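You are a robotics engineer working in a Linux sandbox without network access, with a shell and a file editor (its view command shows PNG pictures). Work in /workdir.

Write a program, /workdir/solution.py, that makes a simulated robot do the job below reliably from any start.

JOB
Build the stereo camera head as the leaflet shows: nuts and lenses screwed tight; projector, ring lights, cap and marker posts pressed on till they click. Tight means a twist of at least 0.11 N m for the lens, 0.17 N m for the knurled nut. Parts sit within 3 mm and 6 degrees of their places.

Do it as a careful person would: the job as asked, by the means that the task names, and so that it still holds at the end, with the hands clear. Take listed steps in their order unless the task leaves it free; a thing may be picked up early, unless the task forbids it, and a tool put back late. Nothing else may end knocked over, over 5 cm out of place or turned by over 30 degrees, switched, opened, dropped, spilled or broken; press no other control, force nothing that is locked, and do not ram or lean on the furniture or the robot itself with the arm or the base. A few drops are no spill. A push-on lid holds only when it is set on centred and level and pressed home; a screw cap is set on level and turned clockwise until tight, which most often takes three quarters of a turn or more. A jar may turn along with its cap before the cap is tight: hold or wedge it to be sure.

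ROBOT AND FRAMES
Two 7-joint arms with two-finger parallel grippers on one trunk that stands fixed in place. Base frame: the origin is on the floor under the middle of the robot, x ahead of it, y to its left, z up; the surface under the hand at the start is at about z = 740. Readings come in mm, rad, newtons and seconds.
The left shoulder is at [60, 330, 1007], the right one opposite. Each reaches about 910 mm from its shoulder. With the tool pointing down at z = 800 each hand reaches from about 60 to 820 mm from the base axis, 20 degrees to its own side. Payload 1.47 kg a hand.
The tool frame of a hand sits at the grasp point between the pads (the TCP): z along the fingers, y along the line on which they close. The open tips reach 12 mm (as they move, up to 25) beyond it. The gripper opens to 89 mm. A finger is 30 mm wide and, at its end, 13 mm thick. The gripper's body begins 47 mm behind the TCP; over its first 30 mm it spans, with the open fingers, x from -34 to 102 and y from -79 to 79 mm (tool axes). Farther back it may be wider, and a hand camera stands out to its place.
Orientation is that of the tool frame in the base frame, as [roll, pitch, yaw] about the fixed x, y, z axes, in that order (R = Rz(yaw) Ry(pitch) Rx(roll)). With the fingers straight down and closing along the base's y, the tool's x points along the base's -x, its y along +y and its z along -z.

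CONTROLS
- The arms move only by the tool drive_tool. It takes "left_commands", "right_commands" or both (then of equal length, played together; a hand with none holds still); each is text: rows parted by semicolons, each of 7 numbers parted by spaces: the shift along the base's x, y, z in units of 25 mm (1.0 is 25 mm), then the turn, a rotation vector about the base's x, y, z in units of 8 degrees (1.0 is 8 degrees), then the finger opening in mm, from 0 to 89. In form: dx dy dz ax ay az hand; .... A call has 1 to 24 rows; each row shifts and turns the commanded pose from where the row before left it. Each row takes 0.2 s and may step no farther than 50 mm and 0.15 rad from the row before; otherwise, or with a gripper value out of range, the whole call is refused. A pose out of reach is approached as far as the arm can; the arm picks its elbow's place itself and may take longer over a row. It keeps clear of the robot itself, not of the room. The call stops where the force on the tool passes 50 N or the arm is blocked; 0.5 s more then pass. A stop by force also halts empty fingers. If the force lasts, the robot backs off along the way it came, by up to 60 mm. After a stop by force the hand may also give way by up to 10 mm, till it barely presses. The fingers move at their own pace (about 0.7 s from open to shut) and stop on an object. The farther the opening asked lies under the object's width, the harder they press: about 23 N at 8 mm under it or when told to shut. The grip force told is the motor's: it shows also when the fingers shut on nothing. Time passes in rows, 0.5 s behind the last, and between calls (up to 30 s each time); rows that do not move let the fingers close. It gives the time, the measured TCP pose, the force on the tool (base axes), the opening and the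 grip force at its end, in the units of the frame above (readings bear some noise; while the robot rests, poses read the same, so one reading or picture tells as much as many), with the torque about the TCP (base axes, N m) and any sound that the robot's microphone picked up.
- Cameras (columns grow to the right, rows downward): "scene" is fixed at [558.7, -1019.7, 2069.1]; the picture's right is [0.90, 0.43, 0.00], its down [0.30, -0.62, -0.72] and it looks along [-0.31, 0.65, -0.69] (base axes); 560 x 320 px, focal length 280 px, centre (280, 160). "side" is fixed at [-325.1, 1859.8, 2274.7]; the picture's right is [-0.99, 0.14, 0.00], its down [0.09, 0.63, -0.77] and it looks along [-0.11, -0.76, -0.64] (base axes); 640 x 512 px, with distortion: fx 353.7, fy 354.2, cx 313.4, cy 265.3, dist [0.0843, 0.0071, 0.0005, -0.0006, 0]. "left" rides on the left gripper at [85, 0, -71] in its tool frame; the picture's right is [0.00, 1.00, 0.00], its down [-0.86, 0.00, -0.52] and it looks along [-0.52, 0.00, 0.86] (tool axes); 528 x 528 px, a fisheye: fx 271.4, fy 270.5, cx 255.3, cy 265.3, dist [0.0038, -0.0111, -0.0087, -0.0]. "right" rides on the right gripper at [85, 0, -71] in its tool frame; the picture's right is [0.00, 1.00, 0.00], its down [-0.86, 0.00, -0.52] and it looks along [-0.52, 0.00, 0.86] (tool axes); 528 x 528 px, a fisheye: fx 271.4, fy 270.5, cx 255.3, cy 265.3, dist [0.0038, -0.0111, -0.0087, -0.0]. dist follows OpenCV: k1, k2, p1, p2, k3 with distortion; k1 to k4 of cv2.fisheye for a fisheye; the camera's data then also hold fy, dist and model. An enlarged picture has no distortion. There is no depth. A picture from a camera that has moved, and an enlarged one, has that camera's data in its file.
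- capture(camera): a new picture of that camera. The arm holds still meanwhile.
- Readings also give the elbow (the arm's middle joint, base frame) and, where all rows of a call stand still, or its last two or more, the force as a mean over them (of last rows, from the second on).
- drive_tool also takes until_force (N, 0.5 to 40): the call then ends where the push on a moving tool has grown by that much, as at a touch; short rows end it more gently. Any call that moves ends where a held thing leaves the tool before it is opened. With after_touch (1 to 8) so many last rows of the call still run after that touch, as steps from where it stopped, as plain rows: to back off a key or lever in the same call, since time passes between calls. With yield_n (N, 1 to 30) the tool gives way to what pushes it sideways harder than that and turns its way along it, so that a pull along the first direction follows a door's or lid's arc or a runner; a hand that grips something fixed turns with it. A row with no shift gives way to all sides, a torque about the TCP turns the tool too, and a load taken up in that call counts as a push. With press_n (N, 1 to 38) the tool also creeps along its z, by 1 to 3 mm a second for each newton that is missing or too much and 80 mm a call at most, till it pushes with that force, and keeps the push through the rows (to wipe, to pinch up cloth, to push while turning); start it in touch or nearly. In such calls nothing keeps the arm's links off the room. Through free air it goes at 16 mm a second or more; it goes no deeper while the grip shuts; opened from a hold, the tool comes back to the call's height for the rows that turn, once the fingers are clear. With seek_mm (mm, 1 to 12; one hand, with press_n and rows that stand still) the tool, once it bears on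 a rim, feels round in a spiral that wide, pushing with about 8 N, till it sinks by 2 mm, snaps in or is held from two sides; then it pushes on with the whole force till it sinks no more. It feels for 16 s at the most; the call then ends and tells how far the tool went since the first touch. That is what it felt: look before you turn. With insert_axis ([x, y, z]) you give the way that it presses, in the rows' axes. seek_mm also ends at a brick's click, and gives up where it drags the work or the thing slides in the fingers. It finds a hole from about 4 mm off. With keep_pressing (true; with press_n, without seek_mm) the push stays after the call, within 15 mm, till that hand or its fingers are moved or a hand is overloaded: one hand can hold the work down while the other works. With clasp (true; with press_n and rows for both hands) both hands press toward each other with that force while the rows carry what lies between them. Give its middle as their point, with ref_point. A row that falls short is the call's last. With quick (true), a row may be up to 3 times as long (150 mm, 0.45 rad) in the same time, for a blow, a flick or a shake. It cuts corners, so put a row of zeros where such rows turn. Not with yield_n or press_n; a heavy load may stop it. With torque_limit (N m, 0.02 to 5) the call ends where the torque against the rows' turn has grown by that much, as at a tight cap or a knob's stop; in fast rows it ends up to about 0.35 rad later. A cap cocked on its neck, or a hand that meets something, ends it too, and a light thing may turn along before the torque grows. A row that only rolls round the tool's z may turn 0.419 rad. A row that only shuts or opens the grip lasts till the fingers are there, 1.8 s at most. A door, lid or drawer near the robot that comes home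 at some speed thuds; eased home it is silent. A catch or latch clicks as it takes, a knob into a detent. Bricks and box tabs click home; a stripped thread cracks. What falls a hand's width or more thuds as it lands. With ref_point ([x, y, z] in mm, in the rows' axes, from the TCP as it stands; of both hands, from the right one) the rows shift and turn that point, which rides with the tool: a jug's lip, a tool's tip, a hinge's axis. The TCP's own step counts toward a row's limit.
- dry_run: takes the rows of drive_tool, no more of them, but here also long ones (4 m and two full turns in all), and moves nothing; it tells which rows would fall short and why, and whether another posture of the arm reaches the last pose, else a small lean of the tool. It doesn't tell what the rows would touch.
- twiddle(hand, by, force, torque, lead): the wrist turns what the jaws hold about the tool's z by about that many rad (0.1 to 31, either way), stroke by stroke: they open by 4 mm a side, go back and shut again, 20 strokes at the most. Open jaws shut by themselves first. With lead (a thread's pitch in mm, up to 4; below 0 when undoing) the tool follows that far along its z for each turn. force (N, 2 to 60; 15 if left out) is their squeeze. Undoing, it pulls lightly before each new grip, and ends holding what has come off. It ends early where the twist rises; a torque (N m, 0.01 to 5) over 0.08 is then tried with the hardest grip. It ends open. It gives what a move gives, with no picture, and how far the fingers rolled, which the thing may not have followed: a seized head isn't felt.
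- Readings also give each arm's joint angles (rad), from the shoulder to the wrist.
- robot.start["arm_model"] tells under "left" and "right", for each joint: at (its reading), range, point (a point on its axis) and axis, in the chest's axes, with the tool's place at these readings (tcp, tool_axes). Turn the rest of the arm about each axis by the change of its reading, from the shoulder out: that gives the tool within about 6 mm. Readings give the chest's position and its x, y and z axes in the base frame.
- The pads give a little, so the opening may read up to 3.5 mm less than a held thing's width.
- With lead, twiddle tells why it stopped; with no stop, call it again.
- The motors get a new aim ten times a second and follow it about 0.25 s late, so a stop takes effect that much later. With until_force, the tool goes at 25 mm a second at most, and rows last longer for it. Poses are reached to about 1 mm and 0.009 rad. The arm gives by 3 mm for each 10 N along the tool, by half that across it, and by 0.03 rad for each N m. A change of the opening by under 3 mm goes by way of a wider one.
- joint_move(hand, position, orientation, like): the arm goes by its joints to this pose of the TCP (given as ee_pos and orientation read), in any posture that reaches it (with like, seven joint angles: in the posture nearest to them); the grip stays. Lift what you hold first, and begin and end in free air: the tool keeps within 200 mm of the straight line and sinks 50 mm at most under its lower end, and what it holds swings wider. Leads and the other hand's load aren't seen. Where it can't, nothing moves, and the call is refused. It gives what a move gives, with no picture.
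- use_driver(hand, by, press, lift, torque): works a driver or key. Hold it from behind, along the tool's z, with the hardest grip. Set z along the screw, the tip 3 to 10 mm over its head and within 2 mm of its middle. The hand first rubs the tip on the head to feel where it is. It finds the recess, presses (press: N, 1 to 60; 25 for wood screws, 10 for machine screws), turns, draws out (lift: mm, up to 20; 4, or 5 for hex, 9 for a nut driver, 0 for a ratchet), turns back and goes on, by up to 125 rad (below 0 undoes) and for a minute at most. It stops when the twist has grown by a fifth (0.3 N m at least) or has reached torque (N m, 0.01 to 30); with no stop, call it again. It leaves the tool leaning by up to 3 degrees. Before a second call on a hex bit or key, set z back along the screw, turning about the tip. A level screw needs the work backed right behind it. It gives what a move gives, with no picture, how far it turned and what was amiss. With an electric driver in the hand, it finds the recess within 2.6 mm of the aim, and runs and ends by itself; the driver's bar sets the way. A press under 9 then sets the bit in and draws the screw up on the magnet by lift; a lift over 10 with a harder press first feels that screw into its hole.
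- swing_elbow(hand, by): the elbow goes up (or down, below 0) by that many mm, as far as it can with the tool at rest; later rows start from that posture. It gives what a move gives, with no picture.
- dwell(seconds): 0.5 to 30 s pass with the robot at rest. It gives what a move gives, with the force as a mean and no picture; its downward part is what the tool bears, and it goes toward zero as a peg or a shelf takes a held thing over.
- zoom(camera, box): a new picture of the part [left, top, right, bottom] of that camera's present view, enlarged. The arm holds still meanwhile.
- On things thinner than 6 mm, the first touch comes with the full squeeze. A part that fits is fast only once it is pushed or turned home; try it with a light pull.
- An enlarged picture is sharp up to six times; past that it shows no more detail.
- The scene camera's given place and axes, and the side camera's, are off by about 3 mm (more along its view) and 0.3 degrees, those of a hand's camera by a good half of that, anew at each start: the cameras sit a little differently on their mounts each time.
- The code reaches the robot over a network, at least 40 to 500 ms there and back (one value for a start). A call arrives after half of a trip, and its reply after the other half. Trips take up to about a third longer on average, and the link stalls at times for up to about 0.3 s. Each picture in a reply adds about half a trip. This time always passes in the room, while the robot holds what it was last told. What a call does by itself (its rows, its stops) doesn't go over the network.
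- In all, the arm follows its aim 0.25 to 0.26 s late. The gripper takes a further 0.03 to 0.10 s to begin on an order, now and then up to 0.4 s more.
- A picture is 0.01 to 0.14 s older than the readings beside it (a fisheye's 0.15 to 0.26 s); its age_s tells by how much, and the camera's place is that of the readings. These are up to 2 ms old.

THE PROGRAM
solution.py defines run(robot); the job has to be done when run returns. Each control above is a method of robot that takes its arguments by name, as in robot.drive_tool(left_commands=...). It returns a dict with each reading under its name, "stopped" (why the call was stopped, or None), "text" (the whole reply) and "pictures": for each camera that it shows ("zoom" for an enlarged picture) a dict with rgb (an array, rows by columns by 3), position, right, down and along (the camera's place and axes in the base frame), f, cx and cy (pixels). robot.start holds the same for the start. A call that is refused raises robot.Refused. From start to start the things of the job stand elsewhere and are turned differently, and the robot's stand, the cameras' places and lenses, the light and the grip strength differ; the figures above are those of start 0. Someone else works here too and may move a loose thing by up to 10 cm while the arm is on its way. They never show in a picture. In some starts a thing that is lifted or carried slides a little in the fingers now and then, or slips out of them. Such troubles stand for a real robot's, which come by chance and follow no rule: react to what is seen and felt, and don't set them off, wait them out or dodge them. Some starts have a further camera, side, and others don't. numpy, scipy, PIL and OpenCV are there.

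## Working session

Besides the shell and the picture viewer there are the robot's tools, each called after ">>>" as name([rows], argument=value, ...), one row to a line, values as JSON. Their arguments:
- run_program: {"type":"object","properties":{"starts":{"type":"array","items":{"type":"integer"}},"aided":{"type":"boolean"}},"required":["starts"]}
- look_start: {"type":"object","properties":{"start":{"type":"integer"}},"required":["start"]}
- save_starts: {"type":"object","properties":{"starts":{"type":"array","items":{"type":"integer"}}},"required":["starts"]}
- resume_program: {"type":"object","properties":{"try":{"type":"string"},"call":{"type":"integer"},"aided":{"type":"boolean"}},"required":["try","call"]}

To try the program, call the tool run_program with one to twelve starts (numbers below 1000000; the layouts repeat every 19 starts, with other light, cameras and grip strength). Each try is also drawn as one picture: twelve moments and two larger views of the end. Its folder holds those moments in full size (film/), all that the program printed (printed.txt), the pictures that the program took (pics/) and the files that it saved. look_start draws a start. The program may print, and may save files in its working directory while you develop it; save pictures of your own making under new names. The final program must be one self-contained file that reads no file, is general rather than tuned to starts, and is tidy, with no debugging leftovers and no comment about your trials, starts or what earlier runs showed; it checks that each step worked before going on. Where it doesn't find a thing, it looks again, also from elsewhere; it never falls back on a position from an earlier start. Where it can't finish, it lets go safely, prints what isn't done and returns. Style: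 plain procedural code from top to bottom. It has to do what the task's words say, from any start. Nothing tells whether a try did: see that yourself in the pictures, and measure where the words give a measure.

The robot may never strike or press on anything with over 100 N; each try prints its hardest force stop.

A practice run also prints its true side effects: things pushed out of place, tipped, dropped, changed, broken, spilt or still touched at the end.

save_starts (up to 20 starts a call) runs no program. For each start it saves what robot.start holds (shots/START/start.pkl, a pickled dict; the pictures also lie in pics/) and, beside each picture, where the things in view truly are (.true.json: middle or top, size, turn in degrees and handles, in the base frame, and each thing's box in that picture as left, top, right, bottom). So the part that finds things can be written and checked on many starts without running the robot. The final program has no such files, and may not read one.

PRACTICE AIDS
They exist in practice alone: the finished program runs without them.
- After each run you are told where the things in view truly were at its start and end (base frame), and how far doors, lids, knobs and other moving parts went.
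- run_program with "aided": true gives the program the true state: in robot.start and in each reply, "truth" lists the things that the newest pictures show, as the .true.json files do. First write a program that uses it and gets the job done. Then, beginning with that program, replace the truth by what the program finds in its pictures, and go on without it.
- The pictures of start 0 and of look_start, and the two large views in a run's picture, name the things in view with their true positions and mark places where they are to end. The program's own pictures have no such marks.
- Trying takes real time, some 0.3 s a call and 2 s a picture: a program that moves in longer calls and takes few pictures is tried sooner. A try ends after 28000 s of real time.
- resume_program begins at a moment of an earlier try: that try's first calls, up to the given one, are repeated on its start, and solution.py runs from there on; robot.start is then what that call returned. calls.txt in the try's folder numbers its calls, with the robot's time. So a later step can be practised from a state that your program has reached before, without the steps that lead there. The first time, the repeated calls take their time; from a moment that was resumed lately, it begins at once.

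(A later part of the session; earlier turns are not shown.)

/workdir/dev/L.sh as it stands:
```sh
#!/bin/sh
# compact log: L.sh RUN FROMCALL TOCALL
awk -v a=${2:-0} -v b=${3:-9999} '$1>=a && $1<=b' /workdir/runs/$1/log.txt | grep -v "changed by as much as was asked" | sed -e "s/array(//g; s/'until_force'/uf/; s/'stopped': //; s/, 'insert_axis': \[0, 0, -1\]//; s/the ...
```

>>> run_program(starts=[190,193,195,197,198,199,202,203,204,205,206,207], aided=true)

```text
start 190: the program ran to its end; ended at 788 s after 442 calls; force stops 0; side effects: none; picture: runs/027_start190/film.png
truly, at the start (base frame, mm): face plate middle [738.0, 13.0, 744.0], turned -90.0 degrees; camera module middle [699.0, 272.0, 761.0], turned 164.0 degrees; camera module middle [553.0, -229.0, 761.0], turned 30.0 degrees; dot projector middle [468.0, 179.0, 765.0], turned 91.0 degrees; diffuser cap middle [429.0, 112.0, 746.0], turned 123.0 degrees; lens middle [523.0, 299.0, 759.0], turned -42.0 degrees; ring light middle [545.0, 182.0, 747.0], turned -178.0 degrees; knurled nut middle [610.0, 293.0, 748.0], turned -43.0 degrees; lens middle [575.0, -403.0, 759.0], turned 93.0 degrees; ring light middle [741.0, -201.0, 747.0], turned 48.0 degrees; knurled nut middle [621.0, -212.0, 748.0], turned 160.0 degrees; marker post middle [460.0, 50.0, 789.0], turned 90.0 degrees; marker post middle [460.0, -10.0, 789.0], turned 90.0 degrees; marker post middle [460.0, -70.0, 789.0], turned 90.0 degrees; stereo head body middle [595.0, -10.0, 767.0], turned -90.0 degrees
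truly, at the end (base frame, mm): face plate middle [593.0, -8.0, 782.0], turned -89.0 degrees; camera module middle [593.0, 55.0, 769.0], turned 91.0 degrees; camera module middle [594.0, -73.0, 769.0], turned 91.0 degrees; dot projector middle [593.0, -9.0, 773.0], turned 90.0 degrees; diffuser cap middle [593.0, -9.0, 795.0], turned 109.0 degrees; lens middle [593.0, 55.0, 805.0], turned -56.0 degrees; ring light middle [592.0, 55.0, 794.0], turned 168.0 degrees; knurled nut middle [600.0, 111.0, 795.0], turned -77.0 degrees; lens middle [594.0, -73.0, 805.0], turned 123.0 degrees; ring light middle [594.0, -72.0, 794.0], turned 79.0 degrees; knurled nut middle [603.0, -129.0, 795.0], turned 155.0 degrees; marker post middle [542.0, 90.0, 789.0], turned 106.0 degrees; marker post middle [544.0, -120.0, 789.0], turned 75.0 degrees; marker post middle [644.0, -39.0, 789.0], turned 76.0 degrees; red plug middle [445.0, -518.0, 747.0], turned 0.0 degrees; white plug middle [534.0, -565.0, 746.0], turned 0.0 degrees
The stereo camera head is built.

start 193: the program ran to its end; ended at 887 s after 440 calls; force stops 0; side effects: none; picture: runs/027_start193/film.png
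truly, at the start (base frame, mm): face plate middle [736.0, 71.0, 744.0], turned -78.0 degrees; camera module middle [476.0, 245.0, 761.0], turned -76.0 degrees; camera module middle [494.0, -229.0, 761.0], turned -55.0 degrees; dot projector middle [512.0, 363.0, 765.0], turned -70.0 degrees; diffuser cap middle [731.0, -155.0, 746.0], turned 158.0 degrees; lens middle [550.0, 235.0, 759.0], turned 8.0 degrees; ring light middle [651.0, 306.0, 747.0], turned 72.0 degrees; knurled nut middle [729.0, 264.0, 748.0], turned -154.0 degrees; lens middle [765.0, -224.0, 759.0], turned 133.0 degrees; ring light middle [536.0, -367.0, 747.0], turned 34.0 degrees; knurled nut middle [527.0, -138.0, 748.0], turned -88.0 degrees; marker post middle [460.0, 100.0, 789.0], turned 90.0 degrees; marker post middle [460.0, 40.0, 789.0], turned 90.0 degrees; marker post middle [460.0, -20.0, 789.0], turned 90.0 degrees; stereo head body middle [595.0, 40.0, 767.0], turned -90.0 degrees
truly, at the end (base frame, mm): face plate middle [594.0, 39.0, 782.0], turned -90.0 degrees; camera module middle [594.0, 103.0, 769.0], turned -89.0 degrees; camera module middle [594.0, -25.0, 769.0], turned 0.0 degrees; dot projector middle [593.0, 39.0, 773.0], turned -90.0 degrees; diffuser cap middle [593.0, 39.0, 795.0], turned -160.0 degrees; lens middle [594.0, 103.0, 805.0], turned -6.0 degrees; ring light middle [594.0, 103.0, 794.0], turned 42.0 degrees; knurled nut middle [602.0, 159.0, 795.0], turned 170.0 degrees; lens middle [594.0, -25.0, 805.0], turned 163.0 degrees; ring light middle [594.0, -25.0, 794.0], turned 63.0 degrees; knurled nut middle [601.0, -81.0, 795.0], turned -110.0 degrees; marker post middle [544.0, 139.0, 789.0], turned 90.0 degrees; marker post middle [543.0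, -71.0, 789.0], turned 75.0 degrees; marker post middle [643.0, 9.0, 789.0], turned 105.0 degrees; red plug middle [445.0, -468.0, 747.0], turned 0.0 degrees; white plug middle [534.0, -515.0, 746.0], turned 0.0 degrees
The stereo camera head is built.

start 195: the program ran to its end; ended at 975 s after 479 calls; force stops 0; side effects: none; picture: runs/027_start195/film.png
truly, at the start (base frame, mm): face plate middle [622.0, 176.0, 744.0], turned -96.0 degrees; camera module middle [700.0, 353.0, 761.0], turned -113.0 degrees; camera module middle [347.0, -288.0, 761.0], turned 155.0 degrees; dot projector middle [451.0, 379.0, 765.0], turned -25.0 degrees; diffuser cap middle [485.0, -110.0, 746.0], turned 131.0 degrees; lens middle [394.0, 215.0, 759.0], turned -153.0 degrees; ring light middle [403.0, 301.0, 747.0], turned 55.0 degrees; knurled nut middle [469.0, 302.0, 748.0], turned 180.0 degrees; lens middle [409.0, -145.0, 759.0], turned 107.0 degrees; ring light middle [566.0, -110.0, 747.0], turned -157.0 degrees; knurled nut middle [445.0, -201.0, 748.0], turned -148.0 degrees; marker post middle [360.0, 150.0, 789.0], turned 90.0 degrees; marker post middle [360.0, 90.0, 789.0], turned 90.0 degrees; marker post middle [360.0, 30.0, 789.0], turned 90.0 degrees; stereo head body middle [495.0, 90.0, 767.0], turned -90.0 degrees
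truly, at the end (base frame, mm): face plate middle [494.0, 89.0, 782.0], turned -89.0 degrees; camera module middle [493.0, 154.0, 769.0], turned -178.0 degrees; camera module middle [494.0, 26.0, 769.0], turned -179.0 degrees; dot projector middle [494.0, 90.0, 773.0], turned -90.0 degrees; diffuser cap middle [494.0, 90.0, 795.0], turned 150.0 degrees; lens middle [493.0, 154.0, 805.0], turned -151.0 degrees; ring light middle [493.0, 153.0, 794.0], turned 40.0 degrees; knurled nut middle [501.0, 210.0, 795.0], turned 114.0 degrees; lens middle [494.0, 26.0, 805.0], turned 123.0 degrees; ring light middle [495.0, 25.0, 794.0], turned -141.0 degrees; knurled nut middle [503.0, -30.0, 795.0], turned -147.0 degrees; marker post middle [443.0, 189.0, 789.0], turned 90.0 degrees; marker post middle [445.0, -21.0, 789.0], turned 91.0 degrees; marker post middle [544.0, 60.0, 789.0], turned 105.0 degrees; red plug middle [345.0, -418.0, 747.0], turned 0.0 degrees; white plug middle [434.0, -465.0, 746.0], turned 0.0 degrees
Trying again: the projector slipped out of the fingers.
Trying again: the cap is not where it was.
The stereo camera head is built.

start 197: the program ran to its end; ended at 923 s after 449 calls; force stops 0; side effects: none; picture: runs/027_start197/film.png
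truly, at the start (base frame, mm): face plate middle [662.0, -9.0, 744.0], turned 69.0 degrees; camera module middle [453.0, 308.0, 761.0], turned 152.0 degrees; camera module middle [383.0, -55.0, 761.0], turned 111.0 degrees; dot projector middle [387.0, 261.0, 765.0], turned -161.0 degrees; diffuser cap middle [597.0, -195.0, 746.0], turned 148.0 degrees; lens middle [372.0, 431.0, 759.0], turned -176.0 degrees; ring light middle [683.0, 261.0, 747.0], turned 116.0 degrees; knurled nut middle [526.0, 363.0, 748.0], turned 58.0 degrees; lens middle [394.0, -251.0, 759.0], turned -98.0 degrees; ring light middle [392.0, -145.0, 747.0], turned 111.0 degrees; knurled nut middle [401.0, 104.0, 748.0], turned -63.0 degrees; marker post middle [360.0, 150.0, 789.0], turned 90.0 degrees; marker post middle [360.0, 90.0, 789.0], turned 90.0 degrees; marker post middle [360.0, 30.0, 789.0], turned 90.0 degrees; stereo head body middle [495.0, 90.0, 767.0], turned -90.0 degrees; leaflet middle [867.0, 53.0, 873.0], turned -94.0 degrees
truly, at the end (base frame, mm): face plate middle [495.0, 90.0, 782.0], turned -90.0 degrees; camera module middle [495.0, 153.0, 769.0], turned 91.0 degrees; camera module middle [494.0, 25.0, 769.0], turned 91.0 degrees; dot projector middle [495.0, 89.0, 773.0], turned -91.0 degrees; diffuser cap middle [495.0, 89.0, 795.0], turned 177.0 degrees; lens middle [495.0, 153.0, 805.0], turned 141.0 degrees; ring light middle [496.0, 154.0, 794.0], turned 101.0 degrees; knurled nut middle [503.0, 209.0, 795.0], turned 12.0 degrees; lens middle [494.0, 25.0, 805.0], turned -67.0 degrees; ring light middle [495.0, 26.0, 794.0], turned 126.0 degrees; knurled nut middle [502.0, -31.0, 795.0], turned -176.0 degrees; marker post middle [445.0, 189.0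, 789.0], turned 90.0 degrees; marker post middle [444.0, -21.0, 789.0], turned 90.0 degrees; marker post middle [544.0, 59.0, 789.0], turned 105.0 degrees; red plug middle [345.0, -418.0, 747.0], turned 0.0 degrees; white plug middle [434.0, -465.0, 746.0], turned 0.0 degrees
Trying again: the camera module is not where it was.
The stereo camera head is built.

start 198: the program ran to its end; ended at 997 s after 497 calls; force stops 0; side effects: none; picture: runs/027_start198/film.png
truly, at the start (base frame, mm): face plate middle [737.0, -101.0, 744.0], turned -96.0 degrees; camera module middle [409.0, 231.0, 761.0], turned 85.0 degrees; camera module middle [393.0, -228.0, 761.0], turned -54.0 degrees; dot projector middle [441.0, 312.0, 765.0], turned -143.0 degrees; diffuser cap middle [649.0, -7.0, 746.0], turned 154.0 degrees; lens middle [503.0, 298.0, 759.0], turned 47.0 degrees; ring light middle [696.0, 165.0, 747.0], turned -83.0 degrees; knurled nut middle [526.0, 351.0, 748.0], turned -87.0 degrees; lens middle [476.0, -345.0, 759.0], turned -49.0 degrees; ring light middle [424.0, -100.0, 747.0], turned -8.0 degrees; knurled nut middle [451.0, -163.0, 748.0], turned 88.0 degrees; marker post middle [410.0, 100.0, 789.0], turned 90.0 degrees; marker post middle [410.0, 40.0, 789.0], turned 90.0 degrees; marker post middle [410.0, -20.0, 789.0], turned 90.0 degrees; stereo head body middle [545.0, 40.0, 767.0], turned -90.0 degrees
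truly, at the end (base frame, mm): face plate middle [542.0, 35.0, 782.0], turned -93.0 degrees; camera module middle [545.0, 98.0, 769.0], turned -2.0 degrees; camera module middle [539.0, -30.0, 769.0], turned -1.0 degrees; dot projector middle [542.0, 34.0, 773.0], turned -93.0 degrees; diffuser cap middle [542.0, 34.0, 795.0], turned 150.0 degrees; lens middle [545.0, 98.0, 805.0], turned 30.0 degrees; ring light middle [545.0, 99.0, 794.0], turned -101.0 degrees; knurled nut middle [556.0, 153.0, 795.0], turned -111.0 degrees; lens middle [539.0, -30.0, 805.0], turned -5.0 degrees; ring light middle [539.0, -29.0, 794.0], turned 19.0 degrees; knurled nut middle [544.0, -87.0, 795.0], turned 61.0 degrees; marker post middle [497.0, 136.0, 789.0], turned 102.0 degrees; marker post middle [487.0, -74.0, 789.0], turned 87.0 degrees; marker post middle [591.0, 1.0, 789.0], turned 87.0 degrees; red plug middle [395.0, -468.0, 747.0], turned 0.0 degrees; white plug middle [484.0, -515.0, 746.0], turned 0.0 degrees
Trying again: the camera module is not where it was.
Trying again: the camera module slipped out of the fingers.
The stereo camera head is built.

start 199: the program ran to its end; ended at 2925 s after 1006 calls; force stops 0; side effects: none; picture: runs/027_start199/film.png
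truly, at the start (base frame, mm): face plate middle [706.0, 96.0, 744.0], turned -115.0 degrees; camera module middle [719.0, 297.0, 761.0], turned -143.0 degrees; camera module middle [779.0, -239.0, 761.0], turned 85.0 degrees; dot projector middle [409.0, 247.0, 765.0], turned -8.0 degrees; diffuser cap middle [474.0, -215.0, 746.0], turned -85.0 degrees; lens middle [544.0, 282.0, 759.0], turned 31.0 degrees; ring light middle [380.0, 172.0, 747.0], turned -173.0 degrees; knurled nut middle [631.0, 298.0, 748.0], turned 82.0 degrees; lens middle [513.0, -148.0, 759.0], turned 114.0 degrees; ring light middle [461.0, -355.0, 747.0], turned -97.0 degrees; knurled nut middle [418.0, -247.0, 748.0], turned -163.0 degrees; marker post middle [410.0, 100.0, 789.0], turned 90.0 degrees; marker post middle [410.0, 40.0, 789.0], turned 90.0 degrees; marker post middle [410.0, -20.0, 789.0], turned 90.0 degrees; stereo head body middle [545.0, 40.0, 767.0], turned -90.0 degrees
truly, at the end (base frame, mm): face plate middle [543.0, 39.0, 782.0], turned -90.0 degrees; camera module middle [543.0, 103.0, 769.0], turned -179.0 degrees; camera module middle [542.0, -25.0, 769.0], turned -179.0 degrees; dot projector middle [542.0, 39.0, 773.0], turned -90.0 degrees; diffuser cap middle [542.0, 39.0, 795.0], turned -55.0 degrees; lens middle [543.0, 103.0, 805.0], turned 19.0 degrees; ring light middle [543.0, 103.0, 794.0], turned -143.0 degrees; knurled nut middle [551.0, 159.0, 795.0], turned 47.0 degrees; lens middle [542.0, -25.0, 805.0], turned 130.0 degrees; ring light middle [543.0, -25.0, 794.0], turned -54.0 degrees; knurled nut middle [550.0, -81.0, 795.0], turned -169.0 degrees; marker post middle [492.0, -71.0, 789.0], turned 90.0 degrees; marker post middle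 [476.0, -11.0, 748.0], turned -114.0 degrees; marker post middle [592.0, 9.0, 789.0], turned 90.0 degrees; red plug middle [395.0, -468.0, 747.0], turned 0.0 degrees; white plug middle [484.0, -515.0, 746.0], turned 0.0 degrees
Trying again: the projector hangs askew in the fingers.
Trying again: the ring light slipped out of the fingers.
Trying again: the marker post slipped out of the fingers.
Trying again: the marker post is not where it was put.
Trying again: the marker post is not where it was put.
Trying again: the marker post is not where it was put.
The marker post is nowhere to be seen.
Not done: marker post

start 202: the program ran to its end; ended at 871 s after 475 calls; force stops 0; side effects: none; picture: runs/027_start202/film.png
truly, at the start (base frame, mm): face plate middle [735.0, -6.0, 744.0], turned 101.0 degrees; camera module middle [592.0, 287.0, 761.0], turned -49.0 degrees; camera module middle [428.0, -248.0, 761.0], turned -87.0 degrees; dot projector middle [407.0, 242.0, 765.0], turned -41.0 degrees; diffuser cap middle [451.0, -150.0, 746.0], turned -74.0 degrees; lens middle [514.0, 322.0, 759.0], turned -93.0 degrees; ring light middle [673.0, 204.0, 747.0], turned -166.0 degrees; knurled nut middle [520.0, 214.0, 748.0], turned -26.0 degrees; lens middle [592.0, -184.0, 759.0], turned 130.0 degrees; ring light middle [690.0, -198.0, 747.0], turned -130.0 degrees; knurled nut middle [564.0, -291.0, 748.0], turned 17.0 degrees; marker post middle [410.0, 100.0, 789.0], turned 90.0 degrees; marker post middle [410.0, 40.0, 789.0], turned 90.0 degrees; marker post middle [410.0, -20.0, 789.0], turned 90.0 degrees; stereo head body middle [545.0, 40.0, 767.0], turned -90.0 degrees; red plug middle [395.0, -468.0, 747.0],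 turned 0.0 degrees
truly, at the end (base frame, mm): face plate middle [544.0, 42.0, 782.0], turned -91.0 degrees; camera module middle [544.0, 105.0, 769.0], turned -90.0 degrees; camera module middle [543.0, -23.0, 769.0], turned -89.0 degrees; dot projector middle [544.0, 41.0, 773.0], turned -90.0 degrees; diffuser cap middle [544.0, 41.0, 795.0], turned -59.0 degrees; lens middle [544.0, 105.0, 805.0], turned -123.0 degrees; ring light middle [545.0, 106.0, 794.0], turned 179.0 degrees; knurled nut middle [553.0, 161.0, 795.0], turned -69.0 degrees; lens middle [543.0, -23.0, 805.0], turned 161.0 degrees; ring light middle [543.0, -22.0, 794.0], turned -101.0 degrees; knurled nut middle [551.0, -79.0, 795.0], turned 8.0 degrees; marker post middle [495.0, 141.0, 789.0], turned 104.0 degrees; marker post middle [493.0, -69.0, 789.0], turned 74.0 degrees; marker post middle [594.0, 11.0, 789.0], turned 90.0 degrees; red plug middle [395.0, -468.0, 747.0], turned 0.0 degrees; white plug middle [484.0, -515.0, 746.0], turned 0.0 degrees
Trying again: the face plate is not where it was.
Trying again: the ring light is not where it was.
The stereo camera head is built.

start 203: the program ran to its end; ended at 916 s after 468 calls; force stops 0; side effects: none; picture: runs/027_start203/film.png
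truly, at the start (base frame, mm): face plate middle [679.0, 55.0, 744.0], turned 101.0 degrees; camera module middle [416.0, 315.0, 761.0], turned 40.0 degrees; camera module middle [617.0, -334.0, 761.0], turned 173.0 degrees; dot projector middle [524.0, 234.0, 765.0], turned 95.0 degrees; diffuser cap middle [732.0, -146.0, 746.0], turned 67.0 degrees; lens middle [590.0, 250.0, 759.0], turned 82.0 degrees; ring light middle [589.0, 322.0, 747.0], turned -79.0 degrees; knurled nut middle [467.0, 256.0, 748.0], turned 133.0 degrees; lens middle [573.0, -204.0, 759.0], turned 136.0 degrees; ring light middle [686.0, -222.0, 747.0], turned -61.0 degrees; knurled nut middle [419.0, -190.0, 748.0], turned -14.0 degrees; marker post middle [410.0, 100.0, 789.0], turned 90.0 degrees; marker post middle [410.0, 40.0, 789.0], turned 90.0 degrees; marker post middle [410.0, -20.0, 789.0], turned 90.0 degrees; stereo head body middle [545.0, 40.0, 767.0], turned -90.0 degrees
truly, at the end (base frame, mm): face plate middle [544.0, 32.0, 782.0], turned -91.0 degrees; camera module middle [544.0, 97.0, 769.0], turned 0.0 degrees; camera module middle [542.0, -31.0, 769.0], turned -180.0 degrees; dot projector middle [543.0, 33.0, 773.0], turned 88.0 degrees; diffuser cap middle [543.0, 33.0, 795.0], turned 140.0 degrees; lens middle [544.0, 97.0, 805.0], turned 68.0 degrees; ring light middle [545.0, 96.0, 794.0], turned -120.0 degrees; knurled nut middle [553.0, 152.0, 795.0], turned 96.0 degrees; lens middle [542.0, -31.0, 805.0], turned 154.0 degrees; ring light middle [543.0, -32.0, 794.0], turned -39.0 degrees; knurled nut middle [549.0, -88.0, 795.0], turned -41.0 degrees; marker post middle [495.0, 133.0, 789.0], turned 104.0 degrees; marker post middle [491.0, -76.0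, 789.0], turned 74.0 degrees; marker post middle [592.0, 2.0, 789.0], turned 88.0 degrees; red plug middle [395.0, -468.0, 747.0], turned 0.0 degrees; white plug middle [484.0, -515.0, 746.0], turned 0.0 degrees
Trying again: the ring light slipped out of the fingers.
The stereo camera head is built.

start 204: the program ran to its end; ended at 887 s after 373 calls; force stops 0; side effects: head nut a on the floor; picture: runs/027_start204/film.png
truly, at the start (base frame, mm): face plate middle [725.0, -26.0, 744.0], turned -87.0 degrees; camera module middle [486.0, 179.0, 761.0], turned 134.0 degrees; camera module middle [453.0, -282.0, 761.0], turned -118.0 degrees; dot projector middle [412.0, 222.0, 765.0], turned 180.0 degrees; diffuser cap middle [387.0, -168.0, 746.0], turned 119.0 degrees; lens middle [756.0, 195.0, 759.0], turned 3.0 degrees; ring light middle [611.0, 202.0, 747.0], turned -33.0 degrees; knurled nut middle [501.0, 342.0, 748.0], turned 11.0 degrees; lens middle [398.0, -362.0, 759.0], turned 82.0 degrees; ring light middle [704.0, -257.0, 747.0], turned 109.0 degrees; knurled nut middle [470.0, -222.0, 748.0], turned -145.0 degrees; marker post middle [410.0, 50.0, 789.0], turned 90.0 degrees; marker post middle [410.0, -10.0, 789.0], turned 90.0 degrees; marker post middle [410.0, -70.0, 789.0], turned 90.0 degrees; stereo head body middle [545.0, -10.0, 767.0], turned -90.0 degrees; red plug middle [395.0, -518.0, 747.0], turned 0.0 degrees
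truly, at the end (base frame, mm): face plate middle [545.0, -10.0, 782.0], turned -90.0 degrees; camera module middle [545.0, 54.0, 769.0], turned 89.0 degrees; camera module middle [545.0, -74.0, 769.0], turned -91.0 degrees; dot projector middle [545.0, -10.0, 773.0], turned 90.0 degrees; diffuser cap middle [387.0, -168.0, 746.0], turned 119.0 degrees; lens middle [756.0, 195.0, 759.0], turned 3.0 degrees; ring light middle [611.0, 202.0, 747.0], turned -33.0 degrees; knurled nut middle [-358.0, 2124.0, 12.0], turned -94.0 degrees; lens middle [398.0, -362.0, 759.0], turned 82.0 degrees; ring light middle [704.0, -257.0, 747.0], turned 109.0 degrees; knurled nut middle [553.0, -130.0, 795.0], turned -152.0 degrees; marker post middle [410.0, 50.0, 789.0], turned 90.0 degrees; marker post middle [410.0, -10.0, 789.0], turned 90.0 degrees; marker post middle [410.0, -70.0, 789.0], turned 90.0 degrees; red plug middle [395.0, -518.0, 747.0], turned 0.0 degrees; white plug middle [484.0, -565.0, 746.0], turned 0.0 degrees
Trying again: the nut slipped out of the fingers.
The nut is nowhere to be seen.
Not done: nut, lens, lens, cap, ring light, ring light, marker post, marker post, marker post

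start 205: the program ran to its end; ended at 852 s after 450 calls; force stops 0; side effects: none; picture: runs/027_start205/film.png
truly, at the start (base frame, mm): face plate middle [688.0, 76.0, 744.0], turned -96.0 degrees; camera module middle [514.0, 275.0, 761.0], turned -158.0 degrees; camera module middle [618.0, -326.0, 761.0], turned 49.0 degrees; dot projector middle [437.0, -155.0, 765.0], turned 82.0 degrees; diffuser cap middle [569.0, -219.0, 746.0], turned -77.0 degrees; lens middle [419.0, 244.0, 759.0], turned -106.0 degrees; ring light middle [432.0, 352.0, 747.0], turned 10.0 degrees; knurled nut middle [586.0, 291.0, 748.0], turned 168.0 degrees; lens middle [740.0, -252.0, 759.0], turned 15.0 degrees; ring light middle [599.0, -150.0, 747.0], turned 70.0 degrees; knurled nut middle [621.0, -249.0, 748.0], turned -95.0 degrees; marker post middle [410.0, 100.0, 789.0], turned 90.0 degrees; marker post middle [410.0, 40.0, 789.0], turned 90.0 degrees; marker post middle [410.0, -20.0, 789.0], turned 90.0 degrees; stereo head body middle [545.0, 40.0, 767.0], turned -90.0 degrees; red plug middle [395.0, -468.0, 747.0], turned 0.0 degrees
truly, at the end (base frame, mm): face plate middle [543.0, 41.0, 782.0], turned -90.0 degrees; camera module middle [544.0, 105.0, 769.0], turned -179.0 degrees; camera module middle [543.0, -23.0, 769.0], turned 91.0 degrees; dot projector middle [543.0, 41.0, 773.0], turned 90.0 degrees; diffuser cap middle [543.0, 41.0, 795.0], turned -62.0 degrees; lens middle [544.0, 105.0, 805.0], turned -119.0 degrees; ring light middle [543.0, 105.0, 794.0], turned -20.0 degrees; knurled nut middle [552.0, 161.0, 795.0], turned 132.0 degrees; lens middle [543.0, -23.0, 805.0], turned 30.0 degrees; ring light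 middle [543.0, -23.0, 794.0], turned 85.0 degrees; knurled nut middle [551.0, -79.0, 795.0], turned -93.0 degrees; marker post middle [494.0, 141.0, 789.0], turned 105.0 degrees; marker post middle [493.0, -69.0, 789.0], turned 74.0 degrees; marker post middle [593.0, 11.0, 789.0], turned 90.0 degrees; red plug middle [395.0, -468.0, 747.0], turned 0.0 degrees; white plug middle [484.0, -515.0, 746.0], turned 0.0 degrees
Trying again: the nut slipped out of the fingers.
The stereo camera head is built.

start 206: the program ran to its end; ended at 770 s after 428 calls; force stops 0; side effects: none; picture: runs/027_start206/film.png
truly, at the start (base frame, mm): face plate middle [729.0, -76.0, 744.0], turned -91.0 degrees; camera module middle [471.0, 274.0, 761.0], turned 169.0 degrees; camera module middle [560.0, -204.0, 761.0], turned 131.0 degrees; dot projector middle [682.0, 327.0, 765.0], turned 172.0 degrees; diffuser cap middle [464.0, -336.0, 746.0], turned 104.0 degrees; lens middle [532.0, 207.0, 759.0], turned -92.0 degrees; ring light middle [718.0, 218.0, 747.0], turned -12.0 degrees; knurled nut middle [619.0, 210.0, 748.0], turned -152.0 degrees; lens middle [654.0, -240.0, 759.0], turned -121.0 degrees; ring light middle [665.0, -345.0, 747.0], turned 110.0 degrees; knurled nut middle [565.0, -315.0, 748.0], turned -2.0 degrees; marker post middle [460.0, 50.0, 789.0], turned 90.0 degrees; marker post middle [460.0, -10.0, 789.0], turned 90.0 degrees; marker post middle [460.0, -70.0, 789.0], turned 90.0 degrees; stereo head body middle [595.0, -10.0, 767.0], turned -90.0 degrees; red plug middle [445.0, -518.0, 747.0], turned 0.0 degrees
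truly, at the end (base frame, mm): face plate middle [594.0, -9.0, 782.0], turned -90.0 degrees; camera module middle [595.0, 55.0, 769.0], turned -179.0 degrees; camera module middle [594.0, -73.0, 769.0], turned -179.0 degrees; dot projector middle [595.0, -9.0, 773.0], turned 90.0 degrees; diffuser cap middle [595.0, -9.0, 795.0], turned 135.0 degrees; lens middle [595.0, 55.0, 805.0], turned -105.0 degrees; ring light middle [595.0, 55.0, 794.0], turned -29.0 degrees; knurled nut middle [603.0, 111.0, 795.0], turned 168.0 degrees; lens middle [594.0, -73.0, 805.0], turned -105.0 degrees; ring light middle [594.0, -73.0, 794.0], turned 141.0 degrees; knurled nut middle [602.0, -129.0, 795.0], turned 15.0 degrees; marker post middle [545.0, 91.0, 789.0], turned 105.0 degrees; marker post middle [544.0, -119.0, 789.0], turned 74.0 degrees; marker post middle [645.0, -39.0, 789.0], turned 75.0 degrees; red plug middle [445.0, -518.0, 747.0], turned 0.0 degrees; white plug middle [534.0, -565.0, 746.0], turned 0.0 degrees
The stereo camera head is built.

start 207: the program ran to its end; ended at 809 s after 444 calls; force stops 0; side effects: none; picture: runs/027_start207/film.png
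truly, at the start (base frame, mm): face plate middle [761.0, -13.0, 744.0], turned 89.0 degrees; camera module middle [769.0, 211.0, 761.0], turned 7.0 degrees; camera module middle [651.0, -259.0, 761.0], turned -113.0 degrees; dot projector middle [469.0, 303.0, 765.0], turned -138.0 degrees; diffuser cap middle [478.0, -226.0, 746.0], turned 59.0 degrees; lens middle [661.0, 218.0, 759.0], turned 73.0 degrees; ring light middle [670.0, 351.0, 747.0], turned -48.0 degrees; knurled nut middle [545.0, 379.0, 748.0], turned -98.0 degrees; lens middle [670.0, -184.0, 759.0], turned 122.0 degrees; ring light middle [456.0, -107.0, 747.0], turned -84.0 degrees; knurled nut middle [495.0, -167.0, 748.0], turned 9.0 degrees; marker post middle [460.0, 100.0, 789.0], turned 90.0 degrees; marker post middle [460.0, 40.0, 789.0], turned 90.0 degrees; marker post middle [460.0, -20.0, 789.0], turned 90.0 degrees; stereo head body middle [595.0, 40.0, 767.0], turned -90.0 degrees; red plug middle [445.0, -468.0, 747.0], turned 0.0 degrees
truly, at the end (base frame, mm): face plate middle [594.0, 42.0, 782.0], turned -90.0 degrees; camera module middle [593.0, 105.0, 769.0], turned -90.0 degrees; camera module middle [594.0, -22.0, 769.0], turned -89.0 degrees; dot projector middle [593.0, 42.0, 773.0], turned -89.0 degrees; diffuser cap middle [593.0, 42.0, 795.0], turned 74.0 degrees; lens middle [593.0, 105.0, 805.0], turned 73.0 degrees; ring light middle [594.0, 106.0, 794.0], turned -78.0 degrees; knurled nut middle [600.0, 162.0, 795.0], turned -149.0 degrees; lens middle [594.0, -22.0, 805.0], turned 137.0 degrees; ring light middle [594.0, -22.0, 794.0], turned -68.0 degrees; knurled nut middle [602.0, -78.0, 795.0], turned -12.0 degrees; marker post middle [543.0, 141.0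, 789.0], turned 89.0 degrees; marker post middle [544.0, -69.0, 789.0], turned 75.0 degrees; marker post middle [643.0, 12.0, 789.0], turned 105.0 degrees; red plug middle [445.0, -468.0, 747.0], turned 0.0 degrees; white plug middle [534.0, -515.0, 746.0], turned 0.0 degrees
The stereo camera head is built.
```

```bash
cd /workdir; ls; wc -l src/*.py; cat build.sh; ls runs 2>/dev/null | tail -20; cat dev/M.sh
```

```text
__pycache__
build.sh
dev
pics
runs
shots
solution.py
src
start0
v
  547 src/a_head.py
 1113 src/b_head.py
 1660 total
#!/bin/sh
cd /workdir
if [ "$1" = final ]; then cat src/a_head.py src/b_head.py > solution.py; else cat src/a_head.py src/b_head.py dev/diag.py > solution.py; fi
python3 -c "import ast;ast.parse(open('/workdir/solution.py').read())" && wc -l solution.py
025_start153
025_start154
025_start157
025_start162
026_start153
026_start154
026_start157
026_start162
027_start190
027_start193
027_start195
027_start197
027_start198
027_start199
027_start202
027_start203
027_start204
027_start205
027_start206
027_start207
#!/bin/sh
/workdir/dev/L.sh "$@" | grep -v " rel \| body 0\| seat \|  thing 0\| thing 0\| load 0\|inspect\|entered True\|pushed True\|the force on\|twidd\| stock \|it sank and\|raked \[0. 0. 0\|parked\|snap\|tight True\|torque_limit" | sed -e 's/np.float64//g'
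```

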